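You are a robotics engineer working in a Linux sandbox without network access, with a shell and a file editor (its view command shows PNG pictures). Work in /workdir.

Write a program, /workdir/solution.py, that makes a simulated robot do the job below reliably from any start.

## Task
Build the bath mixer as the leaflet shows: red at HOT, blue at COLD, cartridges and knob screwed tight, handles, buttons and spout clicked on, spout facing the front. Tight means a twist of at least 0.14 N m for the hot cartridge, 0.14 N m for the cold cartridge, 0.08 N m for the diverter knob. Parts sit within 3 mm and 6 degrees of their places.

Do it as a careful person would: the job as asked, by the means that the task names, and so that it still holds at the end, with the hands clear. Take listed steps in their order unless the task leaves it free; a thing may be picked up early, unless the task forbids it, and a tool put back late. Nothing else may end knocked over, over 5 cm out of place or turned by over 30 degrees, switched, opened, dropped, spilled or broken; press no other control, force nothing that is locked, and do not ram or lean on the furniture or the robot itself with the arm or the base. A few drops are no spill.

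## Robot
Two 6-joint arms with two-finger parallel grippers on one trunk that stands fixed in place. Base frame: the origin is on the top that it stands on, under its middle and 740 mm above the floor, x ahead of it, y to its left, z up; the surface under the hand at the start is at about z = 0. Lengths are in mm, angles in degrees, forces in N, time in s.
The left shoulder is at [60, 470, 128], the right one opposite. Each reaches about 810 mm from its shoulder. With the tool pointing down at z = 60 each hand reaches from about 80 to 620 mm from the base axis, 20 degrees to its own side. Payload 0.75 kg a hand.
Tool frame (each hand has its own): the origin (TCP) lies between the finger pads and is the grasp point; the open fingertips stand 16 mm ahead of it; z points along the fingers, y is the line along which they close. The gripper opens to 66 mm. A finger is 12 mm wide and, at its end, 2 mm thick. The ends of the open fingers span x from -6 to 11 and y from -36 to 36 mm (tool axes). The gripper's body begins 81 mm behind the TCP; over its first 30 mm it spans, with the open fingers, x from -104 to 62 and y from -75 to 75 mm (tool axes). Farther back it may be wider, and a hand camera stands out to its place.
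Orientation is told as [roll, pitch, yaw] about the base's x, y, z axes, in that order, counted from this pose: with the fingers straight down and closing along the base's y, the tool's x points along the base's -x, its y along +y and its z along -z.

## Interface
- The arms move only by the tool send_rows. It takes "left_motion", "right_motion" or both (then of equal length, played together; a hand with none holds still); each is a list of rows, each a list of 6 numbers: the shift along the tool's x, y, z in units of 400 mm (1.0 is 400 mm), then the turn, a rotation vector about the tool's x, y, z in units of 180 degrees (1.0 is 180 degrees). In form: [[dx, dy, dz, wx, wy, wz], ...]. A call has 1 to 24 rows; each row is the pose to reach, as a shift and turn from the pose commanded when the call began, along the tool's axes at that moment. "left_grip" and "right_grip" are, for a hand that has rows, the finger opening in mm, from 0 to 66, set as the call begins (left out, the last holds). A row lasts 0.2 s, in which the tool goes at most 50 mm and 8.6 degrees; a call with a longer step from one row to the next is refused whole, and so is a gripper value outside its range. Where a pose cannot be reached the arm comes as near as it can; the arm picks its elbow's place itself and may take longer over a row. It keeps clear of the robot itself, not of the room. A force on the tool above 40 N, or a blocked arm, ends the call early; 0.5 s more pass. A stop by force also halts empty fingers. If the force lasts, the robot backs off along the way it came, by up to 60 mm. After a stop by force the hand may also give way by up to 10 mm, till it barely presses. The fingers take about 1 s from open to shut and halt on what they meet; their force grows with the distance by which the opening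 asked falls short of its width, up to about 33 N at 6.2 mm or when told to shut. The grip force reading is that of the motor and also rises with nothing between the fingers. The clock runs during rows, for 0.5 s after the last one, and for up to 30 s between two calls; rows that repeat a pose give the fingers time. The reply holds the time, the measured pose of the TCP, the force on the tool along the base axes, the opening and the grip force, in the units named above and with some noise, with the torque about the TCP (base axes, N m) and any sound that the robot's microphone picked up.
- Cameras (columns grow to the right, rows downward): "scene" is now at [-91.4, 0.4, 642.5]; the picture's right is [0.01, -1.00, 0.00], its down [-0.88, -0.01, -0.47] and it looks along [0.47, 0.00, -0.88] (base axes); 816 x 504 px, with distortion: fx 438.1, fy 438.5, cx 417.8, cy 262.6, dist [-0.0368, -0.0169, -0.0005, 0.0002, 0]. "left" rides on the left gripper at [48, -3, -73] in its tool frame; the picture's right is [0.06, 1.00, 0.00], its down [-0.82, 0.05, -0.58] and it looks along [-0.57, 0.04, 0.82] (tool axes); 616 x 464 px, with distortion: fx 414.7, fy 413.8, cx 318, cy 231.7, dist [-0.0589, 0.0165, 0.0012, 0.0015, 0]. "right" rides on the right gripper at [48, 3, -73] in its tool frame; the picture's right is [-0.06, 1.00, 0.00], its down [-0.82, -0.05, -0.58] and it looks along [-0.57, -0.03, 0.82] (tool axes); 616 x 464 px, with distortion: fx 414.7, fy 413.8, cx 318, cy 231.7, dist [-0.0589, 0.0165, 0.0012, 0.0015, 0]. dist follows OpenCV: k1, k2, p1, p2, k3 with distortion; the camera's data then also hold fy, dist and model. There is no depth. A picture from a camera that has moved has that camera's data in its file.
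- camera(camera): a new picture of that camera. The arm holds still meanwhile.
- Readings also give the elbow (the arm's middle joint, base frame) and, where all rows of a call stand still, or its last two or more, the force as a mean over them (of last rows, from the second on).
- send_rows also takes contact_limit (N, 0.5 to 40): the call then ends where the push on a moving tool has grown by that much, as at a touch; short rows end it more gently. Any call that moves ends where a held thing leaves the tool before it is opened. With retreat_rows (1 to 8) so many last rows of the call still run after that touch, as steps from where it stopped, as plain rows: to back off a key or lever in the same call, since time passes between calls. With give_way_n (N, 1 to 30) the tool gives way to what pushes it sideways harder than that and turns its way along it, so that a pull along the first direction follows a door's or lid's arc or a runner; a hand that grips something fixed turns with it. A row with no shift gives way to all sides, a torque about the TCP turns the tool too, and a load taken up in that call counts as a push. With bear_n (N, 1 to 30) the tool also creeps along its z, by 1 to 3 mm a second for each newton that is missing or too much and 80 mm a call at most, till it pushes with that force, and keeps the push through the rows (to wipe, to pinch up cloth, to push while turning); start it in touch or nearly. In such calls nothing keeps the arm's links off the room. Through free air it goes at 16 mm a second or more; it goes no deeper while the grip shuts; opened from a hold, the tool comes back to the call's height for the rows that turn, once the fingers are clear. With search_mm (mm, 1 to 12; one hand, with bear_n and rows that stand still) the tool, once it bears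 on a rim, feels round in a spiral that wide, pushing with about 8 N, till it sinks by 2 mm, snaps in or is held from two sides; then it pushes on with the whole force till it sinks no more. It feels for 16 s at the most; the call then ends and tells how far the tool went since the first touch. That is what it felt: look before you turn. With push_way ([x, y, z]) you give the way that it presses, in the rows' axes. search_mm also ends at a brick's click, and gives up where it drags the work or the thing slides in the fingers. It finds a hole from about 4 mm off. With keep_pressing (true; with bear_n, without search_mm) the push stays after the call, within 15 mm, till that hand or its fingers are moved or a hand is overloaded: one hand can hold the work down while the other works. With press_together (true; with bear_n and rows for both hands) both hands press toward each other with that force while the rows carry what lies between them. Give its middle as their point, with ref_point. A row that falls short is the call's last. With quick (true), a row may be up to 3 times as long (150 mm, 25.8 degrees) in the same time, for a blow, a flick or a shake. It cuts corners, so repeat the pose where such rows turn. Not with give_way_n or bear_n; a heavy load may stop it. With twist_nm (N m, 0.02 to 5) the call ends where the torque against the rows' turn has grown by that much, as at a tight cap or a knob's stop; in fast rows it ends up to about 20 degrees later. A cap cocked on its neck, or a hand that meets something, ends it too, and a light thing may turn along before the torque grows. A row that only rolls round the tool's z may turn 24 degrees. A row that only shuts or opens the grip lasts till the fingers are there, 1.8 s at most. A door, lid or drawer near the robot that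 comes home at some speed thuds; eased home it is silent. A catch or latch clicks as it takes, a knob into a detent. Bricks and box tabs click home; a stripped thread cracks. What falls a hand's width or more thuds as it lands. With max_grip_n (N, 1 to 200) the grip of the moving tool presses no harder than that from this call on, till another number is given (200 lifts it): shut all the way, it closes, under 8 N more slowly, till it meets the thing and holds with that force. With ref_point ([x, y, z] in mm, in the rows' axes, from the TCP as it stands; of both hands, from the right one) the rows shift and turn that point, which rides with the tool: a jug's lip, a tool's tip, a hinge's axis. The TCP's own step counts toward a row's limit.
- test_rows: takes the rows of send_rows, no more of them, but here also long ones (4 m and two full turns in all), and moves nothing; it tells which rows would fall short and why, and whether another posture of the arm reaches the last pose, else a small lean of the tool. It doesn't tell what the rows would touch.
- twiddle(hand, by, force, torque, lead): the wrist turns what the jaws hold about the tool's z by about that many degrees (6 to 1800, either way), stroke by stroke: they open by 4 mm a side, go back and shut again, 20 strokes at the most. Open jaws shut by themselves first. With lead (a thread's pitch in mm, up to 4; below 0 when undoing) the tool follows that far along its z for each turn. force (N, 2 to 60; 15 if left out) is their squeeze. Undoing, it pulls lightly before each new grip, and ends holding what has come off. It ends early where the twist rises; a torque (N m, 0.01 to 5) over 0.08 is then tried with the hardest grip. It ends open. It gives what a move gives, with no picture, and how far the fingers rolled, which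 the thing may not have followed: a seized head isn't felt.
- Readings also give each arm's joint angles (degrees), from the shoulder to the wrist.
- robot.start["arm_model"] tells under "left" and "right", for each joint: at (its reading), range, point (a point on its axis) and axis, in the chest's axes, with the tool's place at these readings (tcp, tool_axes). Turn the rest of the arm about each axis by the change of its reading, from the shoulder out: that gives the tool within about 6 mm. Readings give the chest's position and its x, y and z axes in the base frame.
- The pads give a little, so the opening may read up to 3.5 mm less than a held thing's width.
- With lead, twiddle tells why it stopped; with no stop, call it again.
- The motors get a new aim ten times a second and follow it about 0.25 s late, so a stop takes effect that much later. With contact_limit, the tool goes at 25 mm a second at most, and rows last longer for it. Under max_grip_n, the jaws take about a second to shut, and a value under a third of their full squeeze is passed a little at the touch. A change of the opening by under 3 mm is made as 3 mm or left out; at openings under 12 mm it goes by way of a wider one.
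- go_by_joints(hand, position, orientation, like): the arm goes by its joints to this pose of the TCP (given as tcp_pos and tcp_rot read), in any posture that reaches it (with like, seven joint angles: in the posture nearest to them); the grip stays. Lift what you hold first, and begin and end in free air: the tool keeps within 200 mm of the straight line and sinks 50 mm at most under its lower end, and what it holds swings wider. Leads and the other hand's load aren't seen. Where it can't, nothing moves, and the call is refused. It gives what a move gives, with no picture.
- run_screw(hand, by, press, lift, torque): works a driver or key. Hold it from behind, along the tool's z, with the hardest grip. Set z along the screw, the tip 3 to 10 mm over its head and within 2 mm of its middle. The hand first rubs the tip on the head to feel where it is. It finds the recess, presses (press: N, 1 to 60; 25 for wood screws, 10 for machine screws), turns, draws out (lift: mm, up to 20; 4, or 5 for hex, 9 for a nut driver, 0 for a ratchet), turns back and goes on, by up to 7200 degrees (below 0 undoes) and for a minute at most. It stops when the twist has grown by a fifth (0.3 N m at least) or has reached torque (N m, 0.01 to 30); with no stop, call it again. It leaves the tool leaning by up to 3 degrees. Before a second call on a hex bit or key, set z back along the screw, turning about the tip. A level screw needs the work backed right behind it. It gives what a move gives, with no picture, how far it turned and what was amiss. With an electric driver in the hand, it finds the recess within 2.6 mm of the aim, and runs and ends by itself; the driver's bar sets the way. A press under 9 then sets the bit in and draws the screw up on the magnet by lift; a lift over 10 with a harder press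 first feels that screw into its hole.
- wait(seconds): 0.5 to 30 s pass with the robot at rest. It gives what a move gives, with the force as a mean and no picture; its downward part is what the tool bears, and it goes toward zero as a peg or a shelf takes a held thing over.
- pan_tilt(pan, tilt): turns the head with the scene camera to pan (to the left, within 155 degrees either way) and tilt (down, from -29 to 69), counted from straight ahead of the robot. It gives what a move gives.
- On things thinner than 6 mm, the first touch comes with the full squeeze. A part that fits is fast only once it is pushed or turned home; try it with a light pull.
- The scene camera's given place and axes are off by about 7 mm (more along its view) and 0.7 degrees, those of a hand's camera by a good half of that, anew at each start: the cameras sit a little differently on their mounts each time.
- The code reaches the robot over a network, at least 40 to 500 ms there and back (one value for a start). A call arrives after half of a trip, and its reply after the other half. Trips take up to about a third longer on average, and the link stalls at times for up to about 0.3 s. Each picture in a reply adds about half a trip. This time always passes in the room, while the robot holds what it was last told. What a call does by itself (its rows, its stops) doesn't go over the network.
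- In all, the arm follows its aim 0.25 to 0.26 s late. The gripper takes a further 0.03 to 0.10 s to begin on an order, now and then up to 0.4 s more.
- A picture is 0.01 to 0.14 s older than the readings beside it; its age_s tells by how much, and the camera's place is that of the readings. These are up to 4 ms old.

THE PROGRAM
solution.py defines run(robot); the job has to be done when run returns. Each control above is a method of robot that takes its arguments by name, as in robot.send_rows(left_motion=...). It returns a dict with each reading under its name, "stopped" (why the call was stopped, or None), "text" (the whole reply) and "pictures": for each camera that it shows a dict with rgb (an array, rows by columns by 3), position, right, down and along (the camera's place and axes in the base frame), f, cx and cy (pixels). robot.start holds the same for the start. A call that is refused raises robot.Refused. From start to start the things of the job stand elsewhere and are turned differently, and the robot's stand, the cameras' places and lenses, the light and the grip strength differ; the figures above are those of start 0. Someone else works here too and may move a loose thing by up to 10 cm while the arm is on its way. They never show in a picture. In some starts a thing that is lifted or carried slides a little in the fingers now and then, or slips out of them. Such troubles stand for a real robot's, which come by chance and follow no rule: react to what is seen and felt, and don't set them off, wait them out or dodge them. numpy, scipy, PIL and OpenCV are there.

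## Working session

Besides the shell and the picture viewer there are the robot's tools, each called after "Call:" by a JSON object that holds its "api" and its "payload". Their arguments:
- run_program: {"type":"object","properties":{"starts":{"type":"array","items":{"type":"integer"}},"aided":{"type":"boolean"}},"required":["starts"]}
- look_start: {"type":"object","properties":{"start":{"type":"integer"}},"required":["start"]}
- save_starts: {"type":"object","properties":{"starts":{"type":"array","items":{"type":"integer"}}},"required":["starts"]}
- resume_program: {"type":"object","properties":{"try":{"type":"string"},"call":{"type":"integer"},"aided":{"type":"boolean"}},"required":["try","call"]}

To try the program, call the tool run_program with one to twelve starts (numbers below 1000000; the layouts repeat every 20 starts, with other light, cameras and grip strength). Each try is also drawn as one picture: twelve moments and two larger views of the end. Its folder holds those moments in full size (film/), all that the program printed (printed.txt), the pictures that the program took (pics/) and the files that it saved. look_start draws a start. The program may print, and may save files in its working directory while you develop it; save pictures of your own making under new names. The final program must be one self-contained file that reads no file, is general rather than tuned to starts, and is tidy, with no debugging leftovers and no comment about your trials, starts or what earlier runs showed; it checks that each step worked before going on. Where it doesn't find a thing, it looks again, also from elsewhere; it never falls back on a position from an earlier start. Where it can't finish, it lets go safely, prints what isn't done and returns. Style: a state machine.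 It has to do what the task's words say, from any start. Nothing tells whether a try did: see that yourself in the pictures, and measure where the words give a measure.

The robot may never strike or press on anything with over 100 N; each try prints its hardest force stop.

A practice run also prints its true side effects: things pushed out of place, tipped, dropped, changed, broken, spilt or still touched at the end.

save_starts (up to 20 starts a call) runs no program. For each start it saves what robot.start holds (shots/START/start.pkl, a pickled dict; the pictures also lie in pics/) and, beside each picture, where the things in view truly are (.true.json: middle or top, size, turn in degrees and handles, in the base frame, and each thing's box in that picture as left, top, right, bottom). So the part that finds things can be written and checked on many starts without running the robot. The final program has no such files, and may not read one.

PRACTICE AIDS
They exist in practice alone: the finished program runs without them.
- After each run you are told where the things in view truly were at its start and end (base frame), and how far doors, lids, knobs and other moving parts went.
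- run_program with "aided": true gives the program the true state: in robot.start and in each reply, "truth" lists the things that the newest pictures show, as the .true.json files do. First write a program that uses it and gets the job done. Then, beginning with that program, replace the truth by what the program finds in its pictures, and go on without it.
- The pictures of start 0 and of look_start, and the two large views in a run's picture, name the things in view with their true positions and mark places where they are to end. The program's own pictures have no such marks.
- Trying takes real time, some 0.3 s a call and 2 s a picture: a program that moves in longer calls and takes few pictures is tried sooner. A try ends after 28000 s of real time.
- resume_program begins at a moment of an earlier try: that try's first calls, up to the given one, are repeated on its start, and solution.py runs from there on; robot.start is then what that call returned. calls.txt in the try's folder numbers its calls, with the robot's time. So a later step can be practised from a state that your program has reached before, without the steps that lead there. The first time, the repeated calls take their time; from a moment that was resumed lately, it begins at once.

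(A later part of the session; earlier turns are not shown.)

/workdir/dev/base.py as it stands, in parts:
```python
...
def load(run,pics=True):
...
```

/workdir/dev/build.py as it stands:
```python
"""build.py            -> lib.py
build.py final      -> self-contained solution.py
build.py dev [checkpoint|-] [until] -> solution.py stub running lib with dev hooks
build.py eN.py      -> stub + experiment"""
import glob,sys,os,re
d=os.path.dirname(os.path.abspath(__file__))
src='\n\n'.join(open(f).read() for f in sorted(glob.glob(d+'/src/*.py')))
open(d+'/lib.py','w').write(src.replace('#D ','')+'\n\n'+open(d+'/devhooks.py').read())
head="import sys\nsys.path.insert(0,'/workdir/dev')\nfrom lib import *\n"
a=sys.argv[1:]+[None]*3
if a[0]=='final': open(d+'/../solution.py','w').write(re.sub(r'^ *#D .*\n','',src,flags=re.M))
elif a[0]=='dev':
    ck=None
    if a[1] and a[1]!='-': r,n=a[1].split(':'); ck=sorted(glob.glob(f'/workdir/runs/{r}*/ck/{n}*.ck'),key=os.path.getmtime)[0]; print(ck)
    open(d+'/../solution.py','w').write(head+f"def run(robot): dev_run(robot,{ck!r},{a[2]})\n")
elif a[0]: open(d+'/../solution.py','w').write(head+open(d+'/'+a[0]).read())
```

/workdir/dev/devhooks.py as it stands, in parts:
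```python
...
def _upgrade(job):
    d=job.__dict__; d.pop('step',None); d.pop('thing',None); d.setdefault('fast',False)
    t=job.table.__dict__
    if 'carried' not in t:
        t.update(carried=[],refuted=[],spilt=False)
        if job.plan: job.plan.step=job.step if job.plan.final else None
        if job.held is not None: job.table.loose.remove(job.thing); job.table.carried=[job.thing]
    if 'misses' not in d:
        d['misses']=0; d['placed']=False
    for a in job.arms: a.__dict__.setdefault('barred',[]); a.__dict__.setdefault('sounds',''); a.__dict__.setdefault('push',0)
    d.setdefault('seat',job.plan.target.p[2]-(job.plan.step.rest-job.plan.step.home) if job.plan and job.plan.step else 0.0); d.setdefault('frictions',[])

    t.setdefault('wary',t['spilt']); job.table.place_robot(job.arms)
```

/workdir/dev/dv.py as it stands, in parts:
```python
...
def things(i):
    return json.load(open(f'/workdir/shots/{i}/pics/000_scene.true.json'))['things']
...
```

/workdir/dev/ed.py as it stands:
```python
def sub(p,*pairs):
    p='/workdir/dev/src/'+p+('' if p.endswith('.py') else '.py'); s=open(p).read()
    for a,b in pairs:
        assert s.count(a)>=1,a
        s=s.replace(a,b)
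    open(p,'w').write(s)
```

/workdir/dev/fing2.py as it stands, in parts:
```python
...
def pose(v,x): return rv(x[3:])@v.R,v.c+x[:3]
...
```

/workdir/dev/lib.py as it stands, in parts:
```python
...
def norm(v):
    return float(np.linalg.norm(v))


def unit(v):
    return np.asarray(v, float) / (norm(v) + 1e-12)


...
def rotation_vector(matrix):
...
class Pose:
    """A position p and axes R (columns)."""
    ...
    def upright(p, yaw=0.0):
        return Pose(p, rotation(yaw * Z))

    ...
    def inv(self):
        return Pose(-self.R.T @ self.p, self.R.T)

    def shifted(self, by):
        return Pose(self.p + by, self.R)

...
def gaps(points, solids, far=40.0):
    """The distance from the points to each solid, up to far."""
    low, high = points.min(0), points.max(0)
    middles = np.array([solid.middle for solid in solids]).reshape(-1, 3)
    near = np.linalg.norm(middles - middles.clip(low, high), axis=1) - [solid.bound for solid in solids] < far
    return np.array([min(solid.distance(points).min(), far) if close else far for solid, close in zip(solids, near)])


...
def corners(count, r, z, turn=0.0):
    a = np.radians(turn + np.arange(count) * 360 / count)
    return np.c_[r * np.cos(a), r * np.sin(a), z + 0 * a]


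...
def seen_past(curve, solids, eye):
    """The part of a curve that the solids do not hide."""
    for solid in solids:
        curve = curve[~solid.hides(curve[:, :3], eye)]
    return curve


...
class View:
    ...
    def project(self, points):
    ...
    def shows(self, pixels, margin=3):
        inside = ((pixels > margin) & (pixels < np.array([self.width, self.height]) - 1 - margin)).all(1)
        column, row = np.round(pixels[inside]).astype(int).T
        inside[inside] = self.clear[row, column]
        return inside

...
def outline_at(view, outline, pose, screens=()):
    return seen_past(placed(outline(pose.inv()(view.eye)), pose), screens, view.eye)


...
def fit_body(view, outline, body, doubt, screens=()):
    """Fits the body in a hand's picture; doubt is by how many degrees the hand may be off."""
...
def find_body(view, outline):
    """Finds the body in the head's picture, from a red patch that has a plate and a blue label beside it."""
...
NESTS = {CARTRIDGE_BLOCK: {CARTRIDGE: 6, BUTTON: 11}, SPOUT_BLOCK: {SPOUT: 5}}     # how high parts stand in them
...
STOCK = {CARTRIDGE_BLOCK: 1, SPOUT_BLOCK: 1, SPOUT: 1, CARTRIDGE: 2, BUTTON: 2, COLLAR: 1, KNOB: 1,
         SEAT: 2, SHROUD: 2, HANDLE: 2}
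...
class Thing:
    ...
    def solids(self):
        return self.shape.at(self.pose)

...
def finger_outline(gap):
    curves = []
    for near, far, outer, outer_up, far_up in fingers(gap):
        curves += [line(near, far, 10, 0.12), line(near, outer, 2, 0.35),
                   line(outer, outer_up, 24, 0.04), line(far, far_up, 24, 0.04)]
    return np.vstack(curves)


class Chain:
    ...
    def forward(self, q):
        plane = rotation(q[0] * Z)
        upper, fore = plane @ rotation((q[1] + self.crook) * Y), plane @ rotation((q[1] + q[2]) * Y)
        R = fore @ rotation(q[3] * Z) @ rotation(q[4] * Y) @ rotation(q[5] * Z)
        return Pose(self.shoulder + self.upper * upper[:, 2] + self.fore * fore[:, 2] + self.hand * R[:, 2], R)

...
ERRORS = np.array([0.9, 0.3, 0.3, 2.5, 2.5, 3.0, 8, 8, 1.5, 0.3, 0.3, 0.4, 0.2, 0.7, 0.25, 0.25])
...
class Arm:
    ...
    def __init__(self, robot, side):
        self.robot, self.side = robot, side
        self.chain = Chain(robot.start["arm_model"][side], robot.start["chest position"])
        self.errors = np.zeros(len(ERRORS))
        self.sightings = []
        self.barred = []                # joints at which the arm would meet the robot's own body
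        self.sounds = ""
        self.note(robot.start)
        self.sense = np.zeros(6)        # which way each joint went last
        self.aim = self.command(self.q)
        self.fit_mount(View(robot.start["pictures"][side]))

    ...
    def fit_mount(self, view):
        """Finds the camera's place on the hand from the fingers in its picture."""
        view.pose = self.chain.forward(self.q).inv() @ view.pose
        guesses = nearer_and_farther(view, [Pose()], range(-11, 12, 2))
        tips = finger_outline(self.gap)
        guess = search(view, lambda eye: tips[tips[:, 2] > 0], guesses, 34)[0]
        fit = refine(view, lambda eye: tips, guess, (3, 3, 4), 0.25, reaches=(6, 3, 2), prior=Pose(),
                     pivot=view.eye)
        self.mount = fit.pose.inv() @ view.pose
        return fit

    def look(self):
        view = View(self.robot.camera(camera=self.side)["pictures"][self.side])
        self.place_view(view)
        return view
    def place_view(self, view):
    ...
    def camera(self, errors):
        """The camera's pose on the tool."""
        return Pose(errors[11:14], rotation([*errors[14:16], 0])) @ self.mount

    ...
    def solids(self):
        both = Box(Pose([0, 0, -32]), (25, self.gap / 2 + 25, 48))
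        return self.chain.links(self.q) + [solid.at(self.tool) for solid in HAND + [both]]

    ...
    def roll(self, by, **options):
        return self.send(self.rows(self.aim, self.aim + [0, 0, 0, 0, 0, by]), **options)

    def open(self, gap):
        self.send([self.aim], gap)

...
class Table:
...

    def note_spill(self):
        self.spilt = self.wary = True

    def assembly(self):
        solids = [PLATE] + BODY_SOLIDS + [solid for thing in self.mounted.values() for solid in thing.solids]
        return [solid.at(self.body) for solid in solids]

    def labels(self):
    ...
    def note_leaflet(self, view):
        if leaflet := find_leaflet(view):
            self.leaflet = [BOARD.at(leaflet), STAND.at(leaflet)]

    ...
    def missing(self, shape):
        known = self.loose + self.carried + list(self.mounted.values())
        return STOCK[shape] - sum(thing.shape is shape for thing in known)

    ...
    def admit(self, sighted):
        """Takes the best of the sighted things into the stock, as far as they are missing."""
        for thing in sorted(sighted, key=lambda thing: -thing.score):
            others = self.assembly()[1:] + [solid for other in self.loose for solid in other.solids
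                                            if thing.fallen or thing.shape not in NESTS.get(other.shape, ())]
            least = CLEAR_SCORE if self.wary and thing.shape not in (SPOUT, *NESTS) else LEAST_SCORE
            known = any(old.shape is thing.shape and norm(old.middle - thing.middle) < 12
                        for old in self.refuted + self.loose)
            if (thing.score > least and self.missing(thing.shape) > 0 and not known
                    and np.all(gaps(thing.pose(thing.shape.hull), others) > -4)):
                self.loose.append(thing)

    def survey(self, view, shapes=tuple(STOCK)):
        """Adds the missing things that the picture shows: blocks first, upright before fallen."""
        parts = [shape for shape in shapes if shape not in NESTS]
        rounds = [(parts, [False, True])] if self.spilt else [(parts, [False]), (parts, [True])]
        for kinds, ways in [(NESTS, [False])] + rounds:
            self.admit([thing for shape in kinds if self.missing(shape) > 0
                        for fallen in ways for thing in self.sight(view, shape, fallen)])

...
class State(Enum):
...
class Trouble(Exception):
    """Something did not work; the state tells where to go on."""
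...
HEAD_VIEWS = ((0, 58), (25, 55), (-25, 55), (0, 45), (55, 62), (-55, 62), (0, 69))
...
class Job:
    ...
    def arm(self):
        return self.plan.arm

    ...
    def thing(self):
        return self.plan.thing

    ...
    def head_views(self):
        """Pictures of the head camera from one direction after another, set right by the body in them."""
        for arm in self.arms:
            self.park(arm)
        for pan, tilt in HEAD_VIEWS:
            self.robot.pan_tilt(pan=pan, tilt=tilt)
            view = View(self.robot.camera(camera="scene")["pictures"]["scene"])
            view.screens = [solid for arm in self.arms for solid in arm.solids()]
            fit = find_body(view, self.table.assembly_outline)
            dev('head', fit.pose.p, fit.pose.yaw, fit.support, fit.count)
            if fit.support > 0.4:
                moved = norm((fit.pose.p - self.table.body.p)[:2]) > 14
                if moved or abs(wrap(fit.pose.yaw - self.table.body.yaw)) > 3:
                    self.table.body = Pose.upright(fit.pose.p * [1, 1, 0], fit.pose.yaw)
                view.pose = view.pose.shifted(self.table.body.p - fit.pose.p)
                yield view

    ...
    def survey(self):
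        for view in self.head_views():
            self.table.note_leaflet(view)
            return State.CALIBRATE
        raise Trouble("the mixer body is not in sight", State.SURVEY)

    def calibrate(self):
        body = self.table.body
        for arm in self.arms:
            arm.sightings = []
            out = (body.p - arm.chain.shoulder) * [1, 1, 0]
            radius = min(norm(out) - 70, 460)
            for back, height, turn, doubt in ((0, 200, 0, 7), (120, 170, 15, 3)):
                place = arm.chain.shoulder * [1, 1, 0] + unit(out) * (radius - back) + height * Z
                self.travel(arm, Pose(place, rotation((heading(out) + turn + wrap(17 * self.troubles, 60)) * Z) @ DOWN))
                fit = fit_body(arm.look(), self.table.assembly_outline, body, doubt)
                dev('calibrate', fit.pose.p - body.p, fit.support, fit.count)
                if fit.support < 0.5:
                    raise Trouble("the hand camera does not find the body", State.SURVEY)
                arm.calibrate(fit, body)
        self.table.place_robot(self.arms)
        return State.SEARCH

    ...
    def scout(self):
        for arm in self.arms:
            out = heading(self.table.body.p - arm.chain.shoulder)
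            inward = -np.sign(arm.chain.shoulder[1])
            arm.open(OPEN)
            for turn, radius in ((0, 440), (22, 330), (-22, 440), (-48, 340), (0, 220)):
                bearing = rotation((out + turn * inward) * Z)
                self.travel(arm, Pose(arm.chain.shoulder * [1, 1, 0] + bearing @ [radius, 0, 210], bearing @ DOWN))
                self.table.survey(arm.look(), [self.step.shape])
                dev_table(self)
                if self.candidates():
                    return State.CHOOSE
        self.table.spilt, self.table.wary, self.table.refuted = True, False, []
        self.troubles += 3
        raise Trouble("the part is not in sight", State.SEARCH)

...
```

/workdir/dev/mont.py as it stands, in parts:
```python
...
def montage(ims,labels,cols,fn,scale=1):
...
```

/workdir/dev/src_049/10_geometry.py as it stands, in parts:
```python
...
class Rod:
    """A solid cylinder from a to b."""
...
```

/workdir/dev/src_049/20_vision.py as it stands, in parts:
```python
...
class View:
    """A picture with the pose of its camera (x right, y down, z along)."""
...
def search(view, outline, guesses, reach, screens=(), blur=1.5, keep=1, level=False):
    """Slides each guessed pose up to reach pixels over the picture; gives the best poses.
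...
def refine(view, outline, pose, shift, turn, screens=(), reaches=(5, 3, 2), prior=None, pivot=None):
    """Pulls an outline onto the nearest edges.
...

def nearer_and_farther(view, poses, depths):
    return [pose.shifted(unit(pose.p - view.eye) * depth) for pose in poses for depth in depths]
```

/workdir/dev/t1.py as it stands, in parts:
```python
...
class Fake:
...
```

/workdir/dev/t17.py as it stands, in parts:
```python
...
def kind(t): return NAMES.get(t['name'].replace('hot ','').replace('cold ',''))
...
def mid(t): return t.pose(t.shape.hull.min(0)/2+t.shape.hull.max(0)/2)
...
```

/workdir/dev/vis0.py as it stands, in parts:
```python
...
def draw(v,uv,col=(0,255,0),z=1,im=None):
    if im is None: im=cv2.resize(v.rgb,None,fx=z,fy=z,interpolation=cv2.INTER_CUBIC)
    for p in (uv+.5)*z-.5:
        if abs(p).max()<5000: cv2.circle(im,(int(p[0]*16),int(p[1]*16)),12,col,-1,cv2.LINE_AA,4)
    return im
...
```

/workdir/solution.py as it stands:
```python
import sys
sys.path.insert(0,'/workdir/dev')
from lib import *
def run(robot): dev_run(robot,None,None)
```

```bash
cd /workdir/dev; PYTHONPATH=. python3 - <<'EOF'
from ed import sub
sub('40_arm',
('''        """Finds the camera's place on the hand from the fingers in its picture."""
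        view.pose = self.chain.forward(self.q).inv() @ view.pose
        guesses = nearer_and_farther(view, [Pose()], range(-11, 12, 2))
        tips = finger_outline(self.gap)
        guess = search(view, lambda eye: tips[tips[:, 2] > 0], guesses, 34)[0]
        fit = refine(view, lambda eye: tips, guess, (3, 3, 4), 0.25, reaches=(6, 3, 2), prior=Pose(),
                     pivot=view.eye)
        self.mount = fit.pose.inv() @ view.pose
        return fit

    def look(self):
        view = View(self.robot.camera(camera=self.side)["pictures"][self.side])
''','''        """Finds the camera's place on the hand from the fingers in its picture; the clearest picture counts."""
        view.pose = self.chain.forward(self.q).inv() @ view.pose
        edges = finger_outline(self.gap)
        guesses = [Pose(depth * unit(view.eye)) for depth in range(-20, 21, 2)]
        for guess in search(view, lambda eye: edges[edges[:, 2] > 0], guesses, 55, keep=8):
            fit = refine(view, lambda eye: edges, guess, (3, 3, 4), 0.25, (), (8, 6, 3, 2), Pose(), view.eye)
            if fit.support >= self.mount_support:
                self.mount, self.mount_support = fit.pose.inv() @ view.pose, fit.support

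    def look(self):
        view = View(self.robot.camera(camera=self.side)["pictures"][self.side])
        if not self.sightings:
            self.fit_mount(view)
'''),
('''        self.fit_mount(View(robot.start''','''        self.mount, self.mount_support = Pose(), 0.0
        self.fit_mount(View(robot.start'''))
sub('20_vision',('''

def nearer_and_farther(view, poses, depths):
    return [pose.shifted(unit(pose.p - view.eye) * depth) for pose in poses for depth in depths]
''',''))
sub('70_job',('''            arm.sightings = []
''','''            arm.sightings, arm.errors = [], 0 * ERRORS
'''),
('''((0, 200, 0, 7), (120, 170, 15, 3)):''','''((0, 200, 0, 7), (120, 170, 15, 3)):'''),
('''fit = fit_body(arm.look(), self.table.assembly_outline, body, doubt)''','''fit = fit_body(arm.look(), self.table.assembly_outline, body, doubt + min(self.troubles, 3))'''),
('''fit.support, fit.count)
                if fit.support < 0.5:
                    raise Trouble("the hand camera does not find the body", State.SURVEY)''','''fit.support, fit.count, arm.mount_support)
                if fit.support < 0.5 or arm.mount_support < 0.65:
                    raise Trouble("the hand camera does not find the body or the fingers", State.SURVEY)'''))
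EOF
sed -i "s/a.__dict__.setdefault('push',0)/a.__dict__.setdefault('push',0); a.__dict__.setdefault('mount_support',1)/" devhooks.py
grep -n "nearer_and\|^PAD" src/*; tail -3 src/20_vision.py; python3 build.py; cat t63.py; python3 - <<'EOF'
import json
d=json.load(open('/workdir/shots/1000/pics/000_right.true.json')); print({k:(v if k!='things' else v[:1]) for k,v in d.items()})
EOF
grep -h " calibrate " ../runs/0[34]*/dev.txt | awk '{print $(NF-1)}' | sort -n | head -8 | tr '\n' ' '
```

```text
src/20_vision.py:4:PAD = 200       # blurred edge maps have this border, so that outlines may slide out of the picture
src/60_planning.py:3:PAD_MIDDLE = 12.0       # the jaws bear on a part this far ahead of the TCP
        clarity = np.array([view.energy()[k][v, u] for k, v, u in zip(direction_bins(normals), row, column)])
        fit = Fit(pose, now, normals, (np.abs(miss) < 1.0) & (clarity > 0.25), information)
    return fit
"""survey regression on first SEARCH head views of logged plain runs: per-shape score stats and errors"""
from t38 import *
from t17 import kind,alltrue,mid
def collect(run):
    r=os.path.basename(run); L=pickle.load(open(sorted(glob.glob(run+'/log*.pkl'))[0],'rb')) if 0 else load(run)
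    f=sorted(glob.glob(run+'/ck/*_SEARCH.ck'),key=lambda f:int(os.path.basename(f).split('_')[0]))[0]; k0=int(os.path.basename(f).split('_')[0])
    k=[int(l.split()[0]) for l in open(run+'/dev.txt') if ' head ' in l and int(l.split()[0])>k0][0]
    job=dev_load(f,None)[0]; v=head_view(L,job,k,0); return r,f,L[k][2]['pictures']['scene'],v.pose,v.screens
def one(o):
    r,f,pic,pose,screens=o; T=dev_load(f,None)[0].table; v=View(pic); v.pose,v.screens=pose,screens; T.note_leaflet(v); t0=time.time(); T.survey(v)
    TT=alltrue(int(r.split('start')[1])%20); off=T.body.p-[round((T.body.p[0]-20)/50)*50+20,round(T.body.p[1]/50)*50,0]
    return r,[(t.shape.name,t.score,min([norm((mid(t)-off-c['centre'])[:2]) for c in TT if kind(c) is t.shape] or [-1]),t.pose.tilt) for t in T.loose],[s.name for s in STOCK if T.missing(s)],time.time()-t0
if __name__=='__main__':
    if not os.path.exists('first.pkl'): pickle.dump(mp.Pool(2).map(collect,[r for p in('035','044','045') for r in sorted(glob.glob('/workdir/runs/'+p+'*')) if glob.glob(r+'/log*.pkl')],1),open('first.pkl','wb'))
    R=mp.Pool(2).map(one,pickle.load(open('first.pkl','rb')),1); print(len(R),'%.0fs'%np.mean([r[3] for r in R]))
    for s in STOCK:
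        g=[t for r in R for t in r[1] if t[0]==s.name]; print(s.name,len(g),np.percentile([t[1] for t in g],[0,10,50]),'err',np.percentile([t[2] for t in g],[50,90]).round())
    print([(r[0][-2:],r[2]) for r in R if r[2]]); print([(r[0][-2:],t[0],round(t[1],2),round(t[2]),round(t[3])) for r in R for t in r[1] if t[2]>18 or t[3]>20 and t[0]!='spout'])
{'time_s': 0.0, 'things': [{'name': 'valve seat', 'centre': [215.0, 263.0, 6.0], 'size': [20.0, 19.0, 12.0], 'yaw': 162.0, 'tilt': 0, 'foot_top_z': [0.0, 12.0]}]}
0.40 0.40 0.41 0.42 0.42 0.44 0.44 0.44 
```

```bash
cd /workdir/dev; grep -H " calibrate " ../runs/0[34]*/dev.txt | awk '$(NF-1)<0.68' | cut -c9-120 | awk -F/ '{c[$1]++; if(c[$1]<3)print}'; cat > t68.py <<'EOF'
"""survey on start pictures (arms in view) of many saved starts"""
from hv import *
from t17 import kind,mid
from multiprocessing import Pool
def one(i):
    st=pickle.load(open(f'/workdir/shots/{i}/start.pkl','rb')); job=Job(Fake(st)); T=job.table
    v=View(st['pictures']['scene']); v.screens=[s for a in job.arms for s in a.solids()]
    fit=find_body(v,T.assembly_outline); TT=things(i); b=[t for t in TT if 'body' in t['name']]
    T.body=Pose.upright(fit.pose.p*[1,1,0],fit.pose.yaw); off=T.body.p-[round((T.body.p[0]-20)/50)*50+20,round(T.body.p[1]/50)*50,0]
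    hand=[]
    for a in job.arms:
        h=View(st['pictures'][a.side]); a.place_view(h); f=fit_body(h,T.assembly_outline,T.body,7); hand.append((f.support,f.count))
    v.pose=v.pose.shifted(T.body.p-fit.pose.p); T.note_leaflet(v); T.survey(v)
    found=[(t.shape.name,t.score,min([norm((mid(t)-off-c['centre'])[:2]) for c in TT if kind(c) is t.shape] or [-1]),t.pose.tilt) for t in T.loose]
    missed=[]
    for c in TT:
        s=kind(c)
        if s is None or any(t.shape is s and norm((mid(t)-off-c['centre'])[:2])<18 for t in T.loose): continue
        pts=np.array(c['centre'])+off+corners(12,s.span/2+15,0)
        if len(seen_past(pts,v.screens+T.assembly()[1:],v.eye))==12 and v.shows(v.project(pts)).all(): missed.append(s.name)
    return i,fit.support,fit.count,off,fit.pose.p[2],hand,bool(T.leaflet),found,missed
if __name__=='__main__':
    R=Pool(2).map(one,range(1000,1100),1); pickle.dump(R,open('t68.pkl','wb'))
    print('body',np.percentile([r[1] for r in R],[0,2,10,50]),'off',np.abs([r[3] for r in R]).max(0),'z',np.abs([r[4] for r in R]).max(),[(r[0],round(r[1],2),r[2]) for r in R if r[1]<0.5])
    H=[(r[0],*h) for r in R for h in r[5] if h[1]>350]; print('hand',len(H),np.percentile([h[1] for h in H],[0,2,10,50]),[h for h in H if h[1]<0.6])
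    print('no leaflet',[r[0] for r in R if not r[6]])
    for s in STOCK:
        g=[t for r in R for t in r[7] if t[0]==s.name and 0<=t[2]<18]; print(s.name,len(g),np.percentile([t[1] for t in g] or [0],[0,10,50]),'missed',[r[0] for r in R if s.name in r[8]])
EOF
export OMP_NUM_THREADS=1; time python3 t68.py
```

```text
032_start54/dev.txt:16 calibrate [10.8 1.1 -2.4] 0.61 474
032_start57/dev.txt:16 calibrate [-22.4 11.2 5.4] 0.63 395
035_start64/dev.txt:9 calibrate [-28.7 -6.4 6.4] 0.57 505
035_start74/dev.txt:16 calibrate [13.2 -9.7 -0.5] 0.66 480
044_start84/dev.txt:9 calibrate [-25.3 -5.3 8.1] 0.40 508
044_start84/dev.txt:16 calibrate [-26.4 -5.3 7.9] 0.44 508
body [0.39 0.63 0.64 0.68] off [21.35 23.6   0.  ] z 22.335521629227827 [(1073, 0.39, 56)]
hand 70 [0.12 0.14 0.74 0.83] [(1026, 0.13260869565217392, 460), (1073, 0.11731843575418995, 358), (1073, 0.16518650088809947, 563)]
no leaflet [1002, 1011, 1022, 1029, 1031, 1032, 1069, 1071, 1079, 1082, 1089, 1090, 1092]
cartridge block 93 [0.62 0.68 0.72] missed [1000, 1025, 1039, 1048, 1073]
spout block 67 [0.32 0.48 0.59] missed [1025, 1031, 1048, 1060]
spout 64 [0.3  0.34 0.44] missed [1025, 1031, 1041, 1048, 1060, 1073]
cartridge 186 [0.49 0.56 0.64] missed [1000, 1025, 1039, 1048, 1052, 1060, 1073, 1094]
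button 175 [0.66 0.73 0.79] missed [1000, 1025, 1039, 1048, 1052, 1060, 1073, 1094]
collar 91 [0.75 0.8  0.84] missed [1000, 1012, 1025, 1048, 1073]
diverter knob 91 [0.62 0.67 0.74] missed [1012, 1025, 1048, 1073]
valve seat 180 [0.46 0.67 0.75] missed [1000, 1012, 1025, 1048, 1073]
shroud 185 [0.4  0.58 0.74] missed [1000, 1025, 1048, 1073]
handle 189 [0.33 0.41 0.54] missed [1000, 1004, 1020, 1025, 1048, 1073, 1087]
real	8m25.336s
user	16m12.701s
sys	0m21.045s
```

```bash
cd /workdir/dev; grep " calibrate \|hand camera" ../runs/044_start84/dev.txt | cut -c1-100 | head -30; diff src_044/30_body.py src/30_body.py; python3 - <<'EOF'
from hv import *
R=pickle.load(open('t68.pkl','rb'))
for r in R:
    if r[0] in (1000,1025,1048,1039,1012,1060,1031,1052): print(r[0],r[3],'%.0f'%r[4],[(t[0][:6],round(t[2])) for t in r[7]])
EOF
```

```text
9 calibrate [-25.3 -5.3 8.1] 0.40 508
9 PRINT hot valve seat: the hand camera does not find the body
16 calibrate [-26.4 -5.3 7.9] 0.44 508
16 PRINT hot valve seat: the hand camera does not find the body
23 calibrate [-26.8 -5.1 7.3] 0.44 512
23 PRINT hot valve seat: the hand camera does not find the body
30 calibrate [-26.5 -5.4 7.8] 0.44 511
30 PRINT hot valve seat: the hand camera does not find the body
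37 calibrate [-25.9 -5.6 8.3] 0.42 508
37 PRINT hot valve seat: the hand camera does not find the body
44 calibrate [-26.0 -5.3 8.5] 0.44 508
44 PRINT hot valve seat: the hand camera does not find the body
51 calibrate [-26.5 -5.1 7.7] 0.42 511
51 PRINT hot valve seat: the hand camera does not find the body
58 calibrate [-26.0 -6.0 7.8] 0.40 508
58 PRINT hot valve seat: the hand camera does not find the body
65 calibrate [-26.1 -4.5 8.2] 0.41 508
65 PRINT hot valve seat: the hand camera does not find the body
72 calibrate [-25.0 -7.8 5.3] 0.51 512
74 calibrate [-2.0 -2.7 -0.4] 0.80 422
79 calibrate [5.6 -11.7 -1.6] 0.82 443
81 calibrate [0.3 0.4 -0.6] 0.77 472
46,47c46,48
<     fits = [refine(view, outline, guess, 3 * doubt, doubt, screens, (7, 5, 3, 2), body, view.eye)
<             for guess in search(view, outline, guesses, 10 + 14 * doubt, screens, 2.0, 2)]
---
>     reaches = (12, 8, 5, 3, 2) if doubt > 2 else (7, 5, 3, 2)
>     fits = [refine(view, outline, guess, 3 * doubt, doubt, screens, reaches, body, view.eye)
>             for guess in search(view, outline, guesses, 10 + 14 * doubt, screens, 2.0, 2 + doubt // 2)]
1000 [-3.73  5.01  0.  ] 7 [('spout ', 1), ('divert', 2), ('spout', 3)]
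1012 [ 4.76 -5.66  0.  ] 2 [('spout ', 1), ('cartri', 0), ('button', 1), ('button', 1), ('shroud', 2), ('valve ', 2), ('cartri', 2), ('handle', 1), ('handle', 1), ('shroud', 2), ('cartri', 1), ('spout', 5), ('valve ', 234)]
1025 [-4.47 -8.14  0.  ] 22 []
1031 [ 2.33 -7.    0.  ] 0 [('cartri', 4), ('spout ', 597), ('collar', 2), ('divert', 3), ('valve ', 2), ('cartri', 4), ('valve ', 6), ('shroud', 2), ('handle', 4), ('handle', 2), ('shroud', 4), ('button', 535), ('spout', 160)]
1039 [ -5.42 -14.32  -0.  ] -1 [('cartri', 615), ('spout ', 580), ('collar', 0), ('shroud', 4), ('shroud', 5), ('valve ', 1), ('handle', 1), ('cartri', 2), ('handle', 2), ('valve ', 277)]
1048 [-1.32 12.8   0.  ] 16 []
1052 [13.76 -0.05  0.  ] 9 [('cartri', 2), ('spout ', 557), ('collar', 2), ('divert', 2), ('valve ', 3), ('shroud', 1), ('handle', 4), ('cartri', 3), ('shroud', 4), ('handle', 3), ('valve ', 2)]
1060 [ 0.38 -0.47  0.  ] 14 [('cartri', 1), ('spout ', 534), ('collar', 1), ('shroud', 0), ('valve ', 1), ('valve ', 0), ('divert', 1), ('handle', 1), ('shroud', 1), ('cartri', 0), ('handle', 1)]
```

```bash
cd /workdir/dev; PYTHONPATH=. python3 - <<'EOF'
from ed import sub
sub('50_table',('''        screens = self.fixtures + self.leaflet + self.assembly() + view.screens
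        if shape not in NESTS:''','''        screens = self.fixtures + self.leaflet + self.assembly() + view.screens
        if shape not in NESTS:'''),('Rod([0, 0, 0], [-130, 0, 620], 36)','Rod([0, 0, 0], [-105, 0, 500], 36)'))
EOF
python3 build.py; grep -n "def seen_past" -A22 src/10_geometry.py; cat > t69.py <<'EOF'
from hv import *
ims=[];lab=[]
for i in map(int,sys.argv[1].split(',')):
    st=pickle.load(open(f'/workdir/shots/{i}/start.pkl','rb')); job=Job(Fake(st)); T=job.table
    v=View(st['pictures']['scene']); v.screens=[s for a in job.arms for s in a.solids()]
    fit=find_body(v,T.assembly_outline); T.body=Pose.upright(fit.pose.p*[1,1,0],fit.pose.yaw)
    v.pose=v.pose.shifted(T.body.p-fit.pose.p); T.note_leaflet(v); T.survey(v); im=draw(v,outline_at(v,T.assembly_outline,T.body))
    print(i,v.eye,' '.join('%s%d'%(t.shape.name[:7],100*t.score) for t in T.loose))
    for t in T.loose: im=draw(v,outline_at(v,t.shape.outline,t.pose),(255,0,255),im=im)
    ims.append(im); lab.append(i)
montage(ims,lab,2,'/workdir/pics/a.png',1)
EOF
python3 t69.py 1000,1025,1048,1039,1012,1060
```

```text
211:def seen_past(curve, solids, eye):
212-    """The part of a curve that the solids do not hide."""
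213-    for solid in solids:
214-        curve = curve[~solid.hides(curve[:, :3], eye)]
215-    return curve
1000 [-101.7   -16.6   628.91] cartrid76 spout b49 button88 button85 collar85 diverte75 shroud73 valve s71 valve s70 cartrid66 handle66 shroud60 cartrid56 spout48 handle42
1025 [-98.7   16.2  616.22] spout b89 cartrid71 button84 button83 shroud81 collar79 valve s76 shroud74 valve s73 cartrid67 diverte66 cartrid65 handle58 handle46 spout49
1048 [-99.7   -0.8  619.89] cartrid74 spout b57 button84 collar76 shroud75 cartrid72 diverte71 shroud71 valve s69 button69 cartrid68 handle68 valve s66 handle59 spout34
1039 [-85.1    2.9  650.18] cartrid71 spout b32 collar83 shroud74 shroud70 valve s67 handle57 cartrid53 handle48 valve s42
1012 [-98.9    5.8  634.17] spout b74 cartrid68 collar87 button84 button83 shroud80 valve s77 diverte72 cartrid70 valve s65 handle65 handle63 shroud61 cartrid56 spout51
1060 [-84.9   -8.2  635.15] cartrid80 spout b44 collar83 shroud80 valve s76 valve s76 diverte75 handle63 shroud62 cartrid61 handle47
```

View /workdir/pics/a.png

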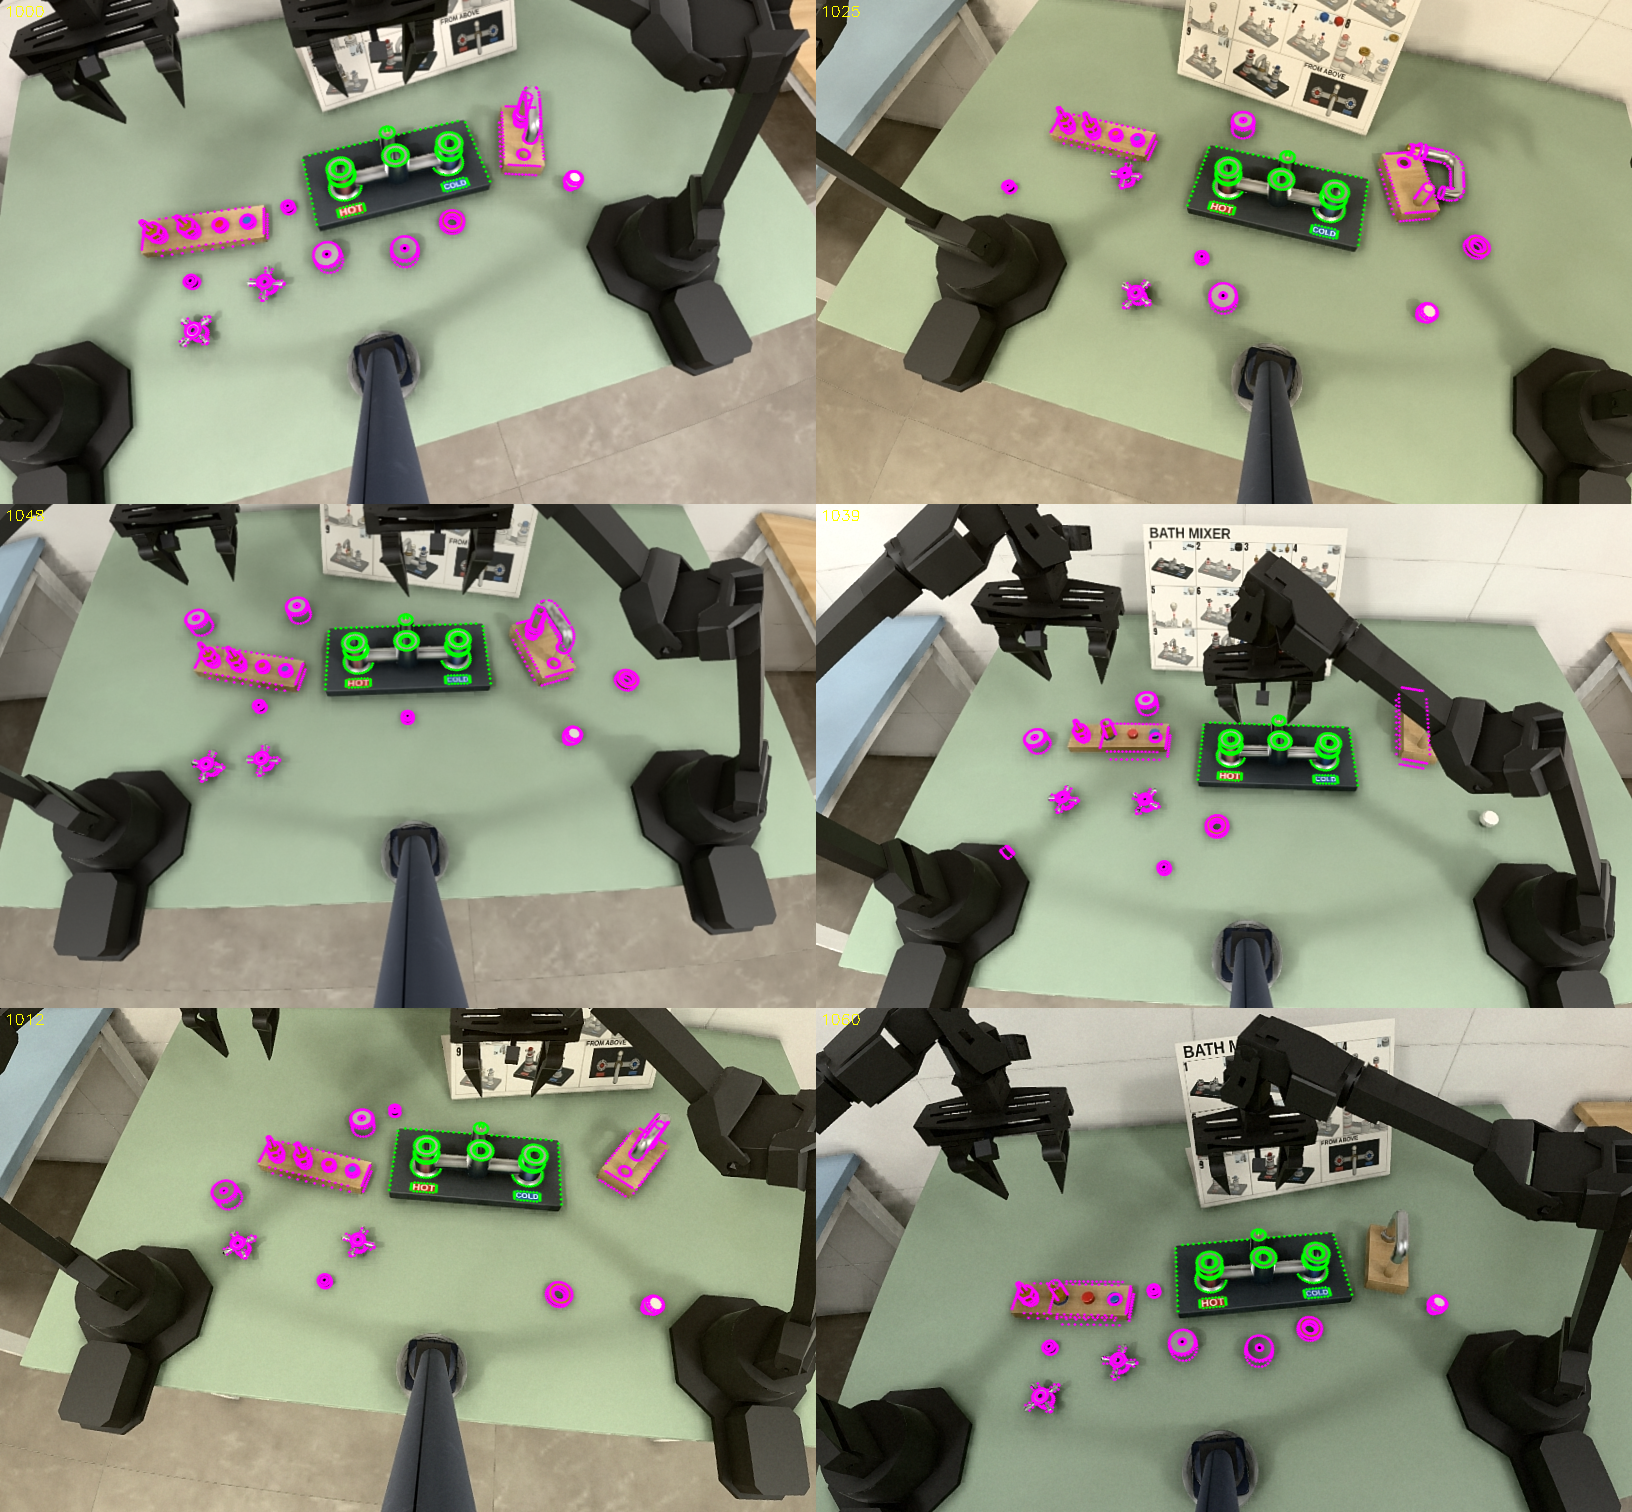

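```bash
cd /workdir/dev; PYTHONPATH=. python3 - <<'EOF'
from ed import sub
sub('50_table',('''            if (thing.score > least and self.missing(thing.shape) > 0 and not known
                    and np.all(gaps(thing.pose(thing.shape.hull), others) > -4)):
''','''            hull = thing.pose(thing.shape.hull)
            fits_in = gaps(np.vstack([hull, (hull + thing.solids[0].middle) / 2]), others).min() > -4
            if thing.score > least and self.missing(thing.shape) > 0 and fits_in and not known:
'''),
('''    def note_spill(self):
        self.spilt = self.wary = True
''','''    def note_spill(self):
        self.spilt = self.wary = True

    def forget_all(self):
        """A false sighting may be what hides a missing part."""
        self.loose, self.refuted, self.spilt, self.wary = [], [], True, False
'''))
sub('70_job',('''        self.table.spilt, self.table.wary, self.table.refuted = True, False, []
''','''        self.table.forget_all()
'''),
('''        for pan, tilt in HEAD_VIEWS:
''','''        for pan, tilt in np.roll(HEAD_VIEWS, -(self.troubles // 6 % 4), axis=0).tolist():
'''))
EOF
python3 build.py; cat > t70.py <<'EOF'
from hv import *
ims=[];lab=[]
for i in (1026,):
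    st=pickle.load(open(f'/workdir/shots/{i}/start.pkl','rb')); job=Job(Fake(st)); T=job.table
    v=View(st['pictures']['scene']); v.screens=[s for a in job.arms for s in a.solids()]
    fit=find_body(v,T.assembly_outline); T.body=Pose.upright(fit.pose.p*[1,1,0],fit.pose.yaw); print(T.body.p)
    for a in job.arms:
        h=View(st['pictures'][a.side]); a.place_view(h); im=draw(h,outline_at(h,T.assembly_outline,T.body),(255,0,255))
        for d in (7,8,9,10):
            f=fit_body(h,T.assembly_outline,T.body,d); print(a.side,d,f.support,f.count,f.pose.p-T.body.p,rotation_vector(f.pose.R))
        ims.append(draw(h,outline_at(h,T.assembly_outline,f.pose),im=im)); lab.append(i)
montage(ims,lab,2,'/workdir/pics/a.png',1)
EOF
python3 t70.py
```

```text
[333.06 -98.26  -0.  ]
left 7 0.4358974358974359 39 [ 45.2   49.41 -27.14] [ 5.66 -2.99  2.09]
left 8 0.1640625 128 [ 38.97  95.55 -17.76] [ 9.43 -5.26  1.75]
left 9 0.18181818181818182 132 [ 46.68  88.5  -30.59] [10.   -6.54  3.6 ]
left 10 0.14173228346456693 127 [ 38.98  86.33 -15.21] [ 5.04 -3.96  1.75]
right 7 0.13260869565217392 460 [48.14  7.78  8.19] [ 0.99 -4.47 -1.76]
right 8 0.1328976034858388 459 [48.21  7.98  8.07] [ 1.15 -4.49 -1.63]
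right 9 0.13071895424836602 459 [49.15  6.39  6.07] [ 0.57 -4.77 -1.97]
right 10 0.13507625272331156 459 [48.17  8.01  8.14] [ 1.14 -4.48 -1.62]
```

View /workdir/pics/a.png

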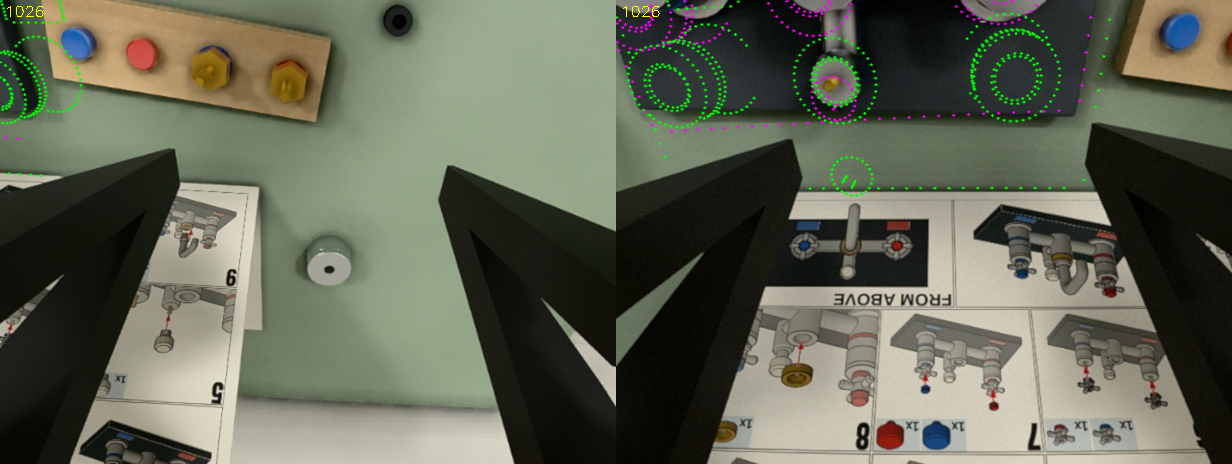

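```bash
cd /workdir/runs; grep -n -B8 -A14 "no hand can take" 049_start91/dev.txt | cut -c1-230; for s in 88 94; do grep -B26 -A16 "not pressed home" 049_start$s/dev.txt | cut -c1-150 | grep -v " body \|lowered"; done
```

```text
257-393 body [-0.0 -0.0 0.6] -0.18 0.81 242
258-393 inserted [-0.9 -0.6 -1.1] -1.09 
259-393 -- RELEASE cold shroud t 693.3
260-396 -- CHECK cold shroud t 697.3
261-397 body [-0.1 0.1 0.7] 0.10 0.75 393
262-397 check [-1.0 -0.8 -0.1] -0.07 0.70 0.60 0.00 False
263-397 PRINT cold shroud: mounted
264-397 -- CHOOSE diverter knob t 697.3
265:405 PRINT diverter knob: no hand can take the part
266-405 -- SEARCH diverter knob t 697.3
267-410 head [385.8 -153.2 22.7] 0.29 0.63 639
268-410 table [388.0 -154.7 0.0] blo73(472,197) col87(212,-146) but85(511,133) but74(487,171) han71(209,234) han48(329,130) blo59(506,-435) spo42(547,-436) MISSING diverter knob
269-412 head [389.4 -147.8 20.7] 0.05 0.59 633
270-412 table [388.0 -154.7 0.0] blo73(472,197) col87(212,-146) but85(511,133) but74(487,171) han71(209,234) han48(329,130) blo59(506,-435) spo42(547,-436) kno48(-2,586,T90) MISSING
271-412 -- CHOOSE diverter knob t 726.3
272-426 plan left None 15.3 [-1.5 585.6 12.9] [-24.0 546.6 12.9] [136.0 3.0 138.0 -6.0 70.0 -10.0] [146.0 2.0 139.0 -1.0 70.0 -3.0] lean 62.1 tilt 90.1 90.1
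273-426 -- APPROACH diverter knob t 726.3
274-429 seen [-18.4 17.2 -0.3] 9.4 0.08 0.00 0.00
275-429 lies 90.1 0.08 0:0.10 67:0.18 90:0.25 179:0.08
276-429 table [388.0 -154.7 0.0] blo73(472,197) col87(212,-146) but85(511,133) but74(487,171) han71(209,234) han48(329,130) blo59(506,-435) spo42(547,-436) MISSING diverter knob
277-429 PRINT diverter knob: the part is not as it was seen
278-429 -- SEARCH diverter knob t 769.0
279-432 head [386.4 -153.5 22.0] 0.20 0.60 639
--
443-670 body [-0.0 0.1 0.3] -0.01 0.66 323
444-670 check [0.0 -0.2 1.8] 0.27 0.76 0.76 -0.24 True
445-670 PRINT cold handle: mounted
446-670 -- CHOOSE hot button t 1168.1
447-670 plan left None 8.7 [487.3 171.1 11.1] [250.0 -20.0 0.0] [-36.0 38.0 71.0 1.0 73.0 -6.0] [-70.0 40.0 69.0 1.0 73.0 -10.0] lean 0.00 tilt 0.04 0.00
448-670 -- APPROACH hot button t 1168.1
449-677 seen [1.3 1.3 -2.5] -0.01 0.77 0.77 1.00
450-677 lies 0.15 1.69 1:1.63
451:677 PRINT hot button: no hand can take the part
452-677 -- SEARCH hot button t 1189.2
453-681 head [387.1 -153.5 21.4] 0.20 0.57 859
454-681 table [387.1 -155.0 0.0] blo73(472,197) col87(212,-146) but85(511,133) blo59(506,-435) spo42(547,-436) MISSING button
455-683 head [391.7 -148.8 18.3] -0.33 0.52 857
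456-683 table [387.1 -155.0 0.0] blo73(472,197) col87(212,-146) but85(511,133) blo59(506,-435) spo42(547,-436) MISSING button
457-685 head [381.8 -159.9 19.4] 0.17 0.58 874
458-685 table [387.1 -155.0 0.0] blo73(472,197) col87(212,-146) but85(511,133) blo59(506,-435) spo42(547,-436) MISSING button
459-685 -- CHOOSE hot button t 1201.7
460-685 plan left None 9.7 [511.0 132.7 10.9] [250.0 -40.0 0.0] [-38.0 48.0 52.0 1.0 81.0 -8.0] [-71.0 44.0 61.0 1.0 76.0 -11.0] lean 0.00 tilt 0.00 0.00
461-685 -- APPROACH hot button t 1201.7
462-689 seen [0.1 1.0 -0.4] 0.10 0.81 0.81 -1.00
463-689 lies 0.05 1.77 0:1.74
464-689 -- CHOOSE hot button t 1222.8
465-689 -- SEARCH hot button t 1222.8
680 grip 19.4 31.9
682 held [-0.3 0.0 0.5] [-0.4 0.8 0.0] 0.74 0.67 0.74 -1.00 19.4
682 -- CARRY cold button t 1248.1
685 -- INSERT cold button t 1254.8
686 held [-0.2 0.1 -1.4] [-0.2 -4.4 -0.1] 0.77 0.44 0.77 -1.00 19.4
689 held [0.2 0.1 -0.4] [-0.3 0.1 -0.1] 0.90 0.90 0.90 -1.00 19.4
691 lined up [-0.1 -0.1 4.0]
695 held [0.2 0.1 -0.2] [-0.2 0.3 -0.1] 0.82 0.82 0.82 -1.00 19.4
695 inserted [0.6 0.2 -0.6] -0.62 
695 -- PRESS cold button t 1266.4
696 press 8 [0.7 1.1 -4.2] [-2.7 -2.5 10.0] 19.4 
697 press 12 [0.7 1.1 -4.2] [2.5 5.3 15.7] 19.4 
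698 press 16 [0.6 1.1 -4.2] [-6.4 -7.0 14.1] 19.4 
699 press 20 [0.6 1.1 -4.3] [-1.1 -0.7 21.7] 19.4 
700 press 24 [0.6 1.1 -4.3] [5.4 7.1 31.0] 19.4 
701 press 28 [0.5 1.1 -4.4] [-4.7 -5.8 30.6] 19.4 
702 -- RELEASE cold button t 1278.7
705 -- CHECK cold button t 1282.6
706 check [-0.2 0.4 0.6] -0.25 0.94 0.94 -1.00 False
706 PRINT cold button: the part is not pressed home
706 -- PUSH cold button t 1282.6
710 lined up [-0.1 -0.3 8.0]
713 press 8 [0.2 0.1 7.3] [-7.6 -8.9 5.5] 6.8 heard: snap
713 -- RELEASE cold button t 1293.2
716 -- CHECK cold button t 1297.0
717 check [-0.1 0.2 -0.4] -0.16 0.90 0.90 -1.00 True
717 PRINT cold button: mounted
717 -- CHOOSE collar t 1297.0
719 plan right collar 5.1 [319.1 -410.0 0.1] [365.8 1.5 78.0] [15.0 -3.0 137.0 -3.0 44.0 -2.0] [59.0 47.0 41.0 -3.0 91.0 2.0] lean 0.00 tilt 0.02 0.00
719 -- APPROACH collar t 1297.0
724 seen [0.1 -1.5 -0.5] 0.03 0.88 0.88 0.00
724 lies 0.46 1.76 1:1.74 90:0.19 180:1.73
726 plan right collar 5.1 [319.2 -411.4 -0.4] [365.8 1.5 78.0] [14.0 -3.0 137.0 -3.0 44.0 -3.0] [59.0 47.0 41.0 -3.0 91.0 2.0] lean 0.00 tilt 0.00 0.0
716 at grasp [-0.1 -0.4 0.1]
718 grip 19.4 32.8
720 held [0.2 -0.0 0.2] [-0.0 0.2 0.0] 0.85 0.82 0.85 -1.00 19.4
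720 -- CARRY cold button t 1143.4
723 -- INSERT cold button t 1149.8
724 held [0.1 0.0 -0.1] [-0.1 0.1 -0.0] 0.87 0.87 0.87 -1.00 19.4
731 lined up [-1.3 -0.9 3.4]
737 held [0.1 0.0 -0.0] [0.0 0.1 -0.0] 0.95 0.95 0.95 -1.00 19.4
737 inserted [0.4 0.4 -2.1] -2.12 
737 -- PRESS cold button t 1164.2
738 press 8 [0.0 -0.6 -5.0] [-1.6 -1.6 10.4] 19.4 
739 press 12 [0.0 -0.6 -5.0] [-0.7 -1.4 15.6] 19.4 
740 press 16 [0.1 -0.4 -5.0] [1.1 0.2 20.1] 19.4 
741 press 20 [0.2 -0.4 -5.0] [-0.2 -1.7 25.9] 19.4 
742 press 24 [0.3 -0.5 -5.0] [2.3 2.6 32.0] 19.4 
743 -- RELEASE cold button t 1172.4
746 -- CHECK cold button t 1175.6
747 check [0.1 -0.1 0.8] 0.05 0.93 0.93 -1.00 False
747 PRINT cold button: the part is not pressed home
747 -- PUSH cold button t 1175.6
754 lined up [0.5 0.2 4.7]
756 press 8 [-1.4 -1.0 6.6] [7.3 8.0 15.9] 6.5 heard: snap
756 -- RELEASE cold button t 1187.8
759 -- CHECK cold button t 1191.0
760 check [0.2 0.2 -0.4] 0.11 0.92 0.92 -1.00 True
760 PRINT cold button: mounted
760 -- CHOOSE collar t 1191.0
760 plan right collar 4.2 [193.1 -68.1 -0.3] [359.5 -42.0 78.0] [73.0 23.0 100.0 -5.0 58.0 7.0] [56.0 37.0 60.0 -5.0 84.0 -9.0] lean 0.00 tilt 0.08 0.
760 -- APPROACH collar t 1191.0
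765 seen [-1.1 -0.0 1.6] 0.91 0.89 0.89 0.00
765 lies 0.50 1.78 1:1.79 90:0.23 180:1.61
765 plan right collar 4.2 [192.0 -68.2 1.3] [359.5 -42.0 78.0] [73.0 23.0 100.0 -5.0 58.0 6.0] [56.0 37.0 60.0 -5.0 84.0 -9.0] lean 0.00 tilt 0.00 0.0
765 -- GRASP collar t 1203.0
```

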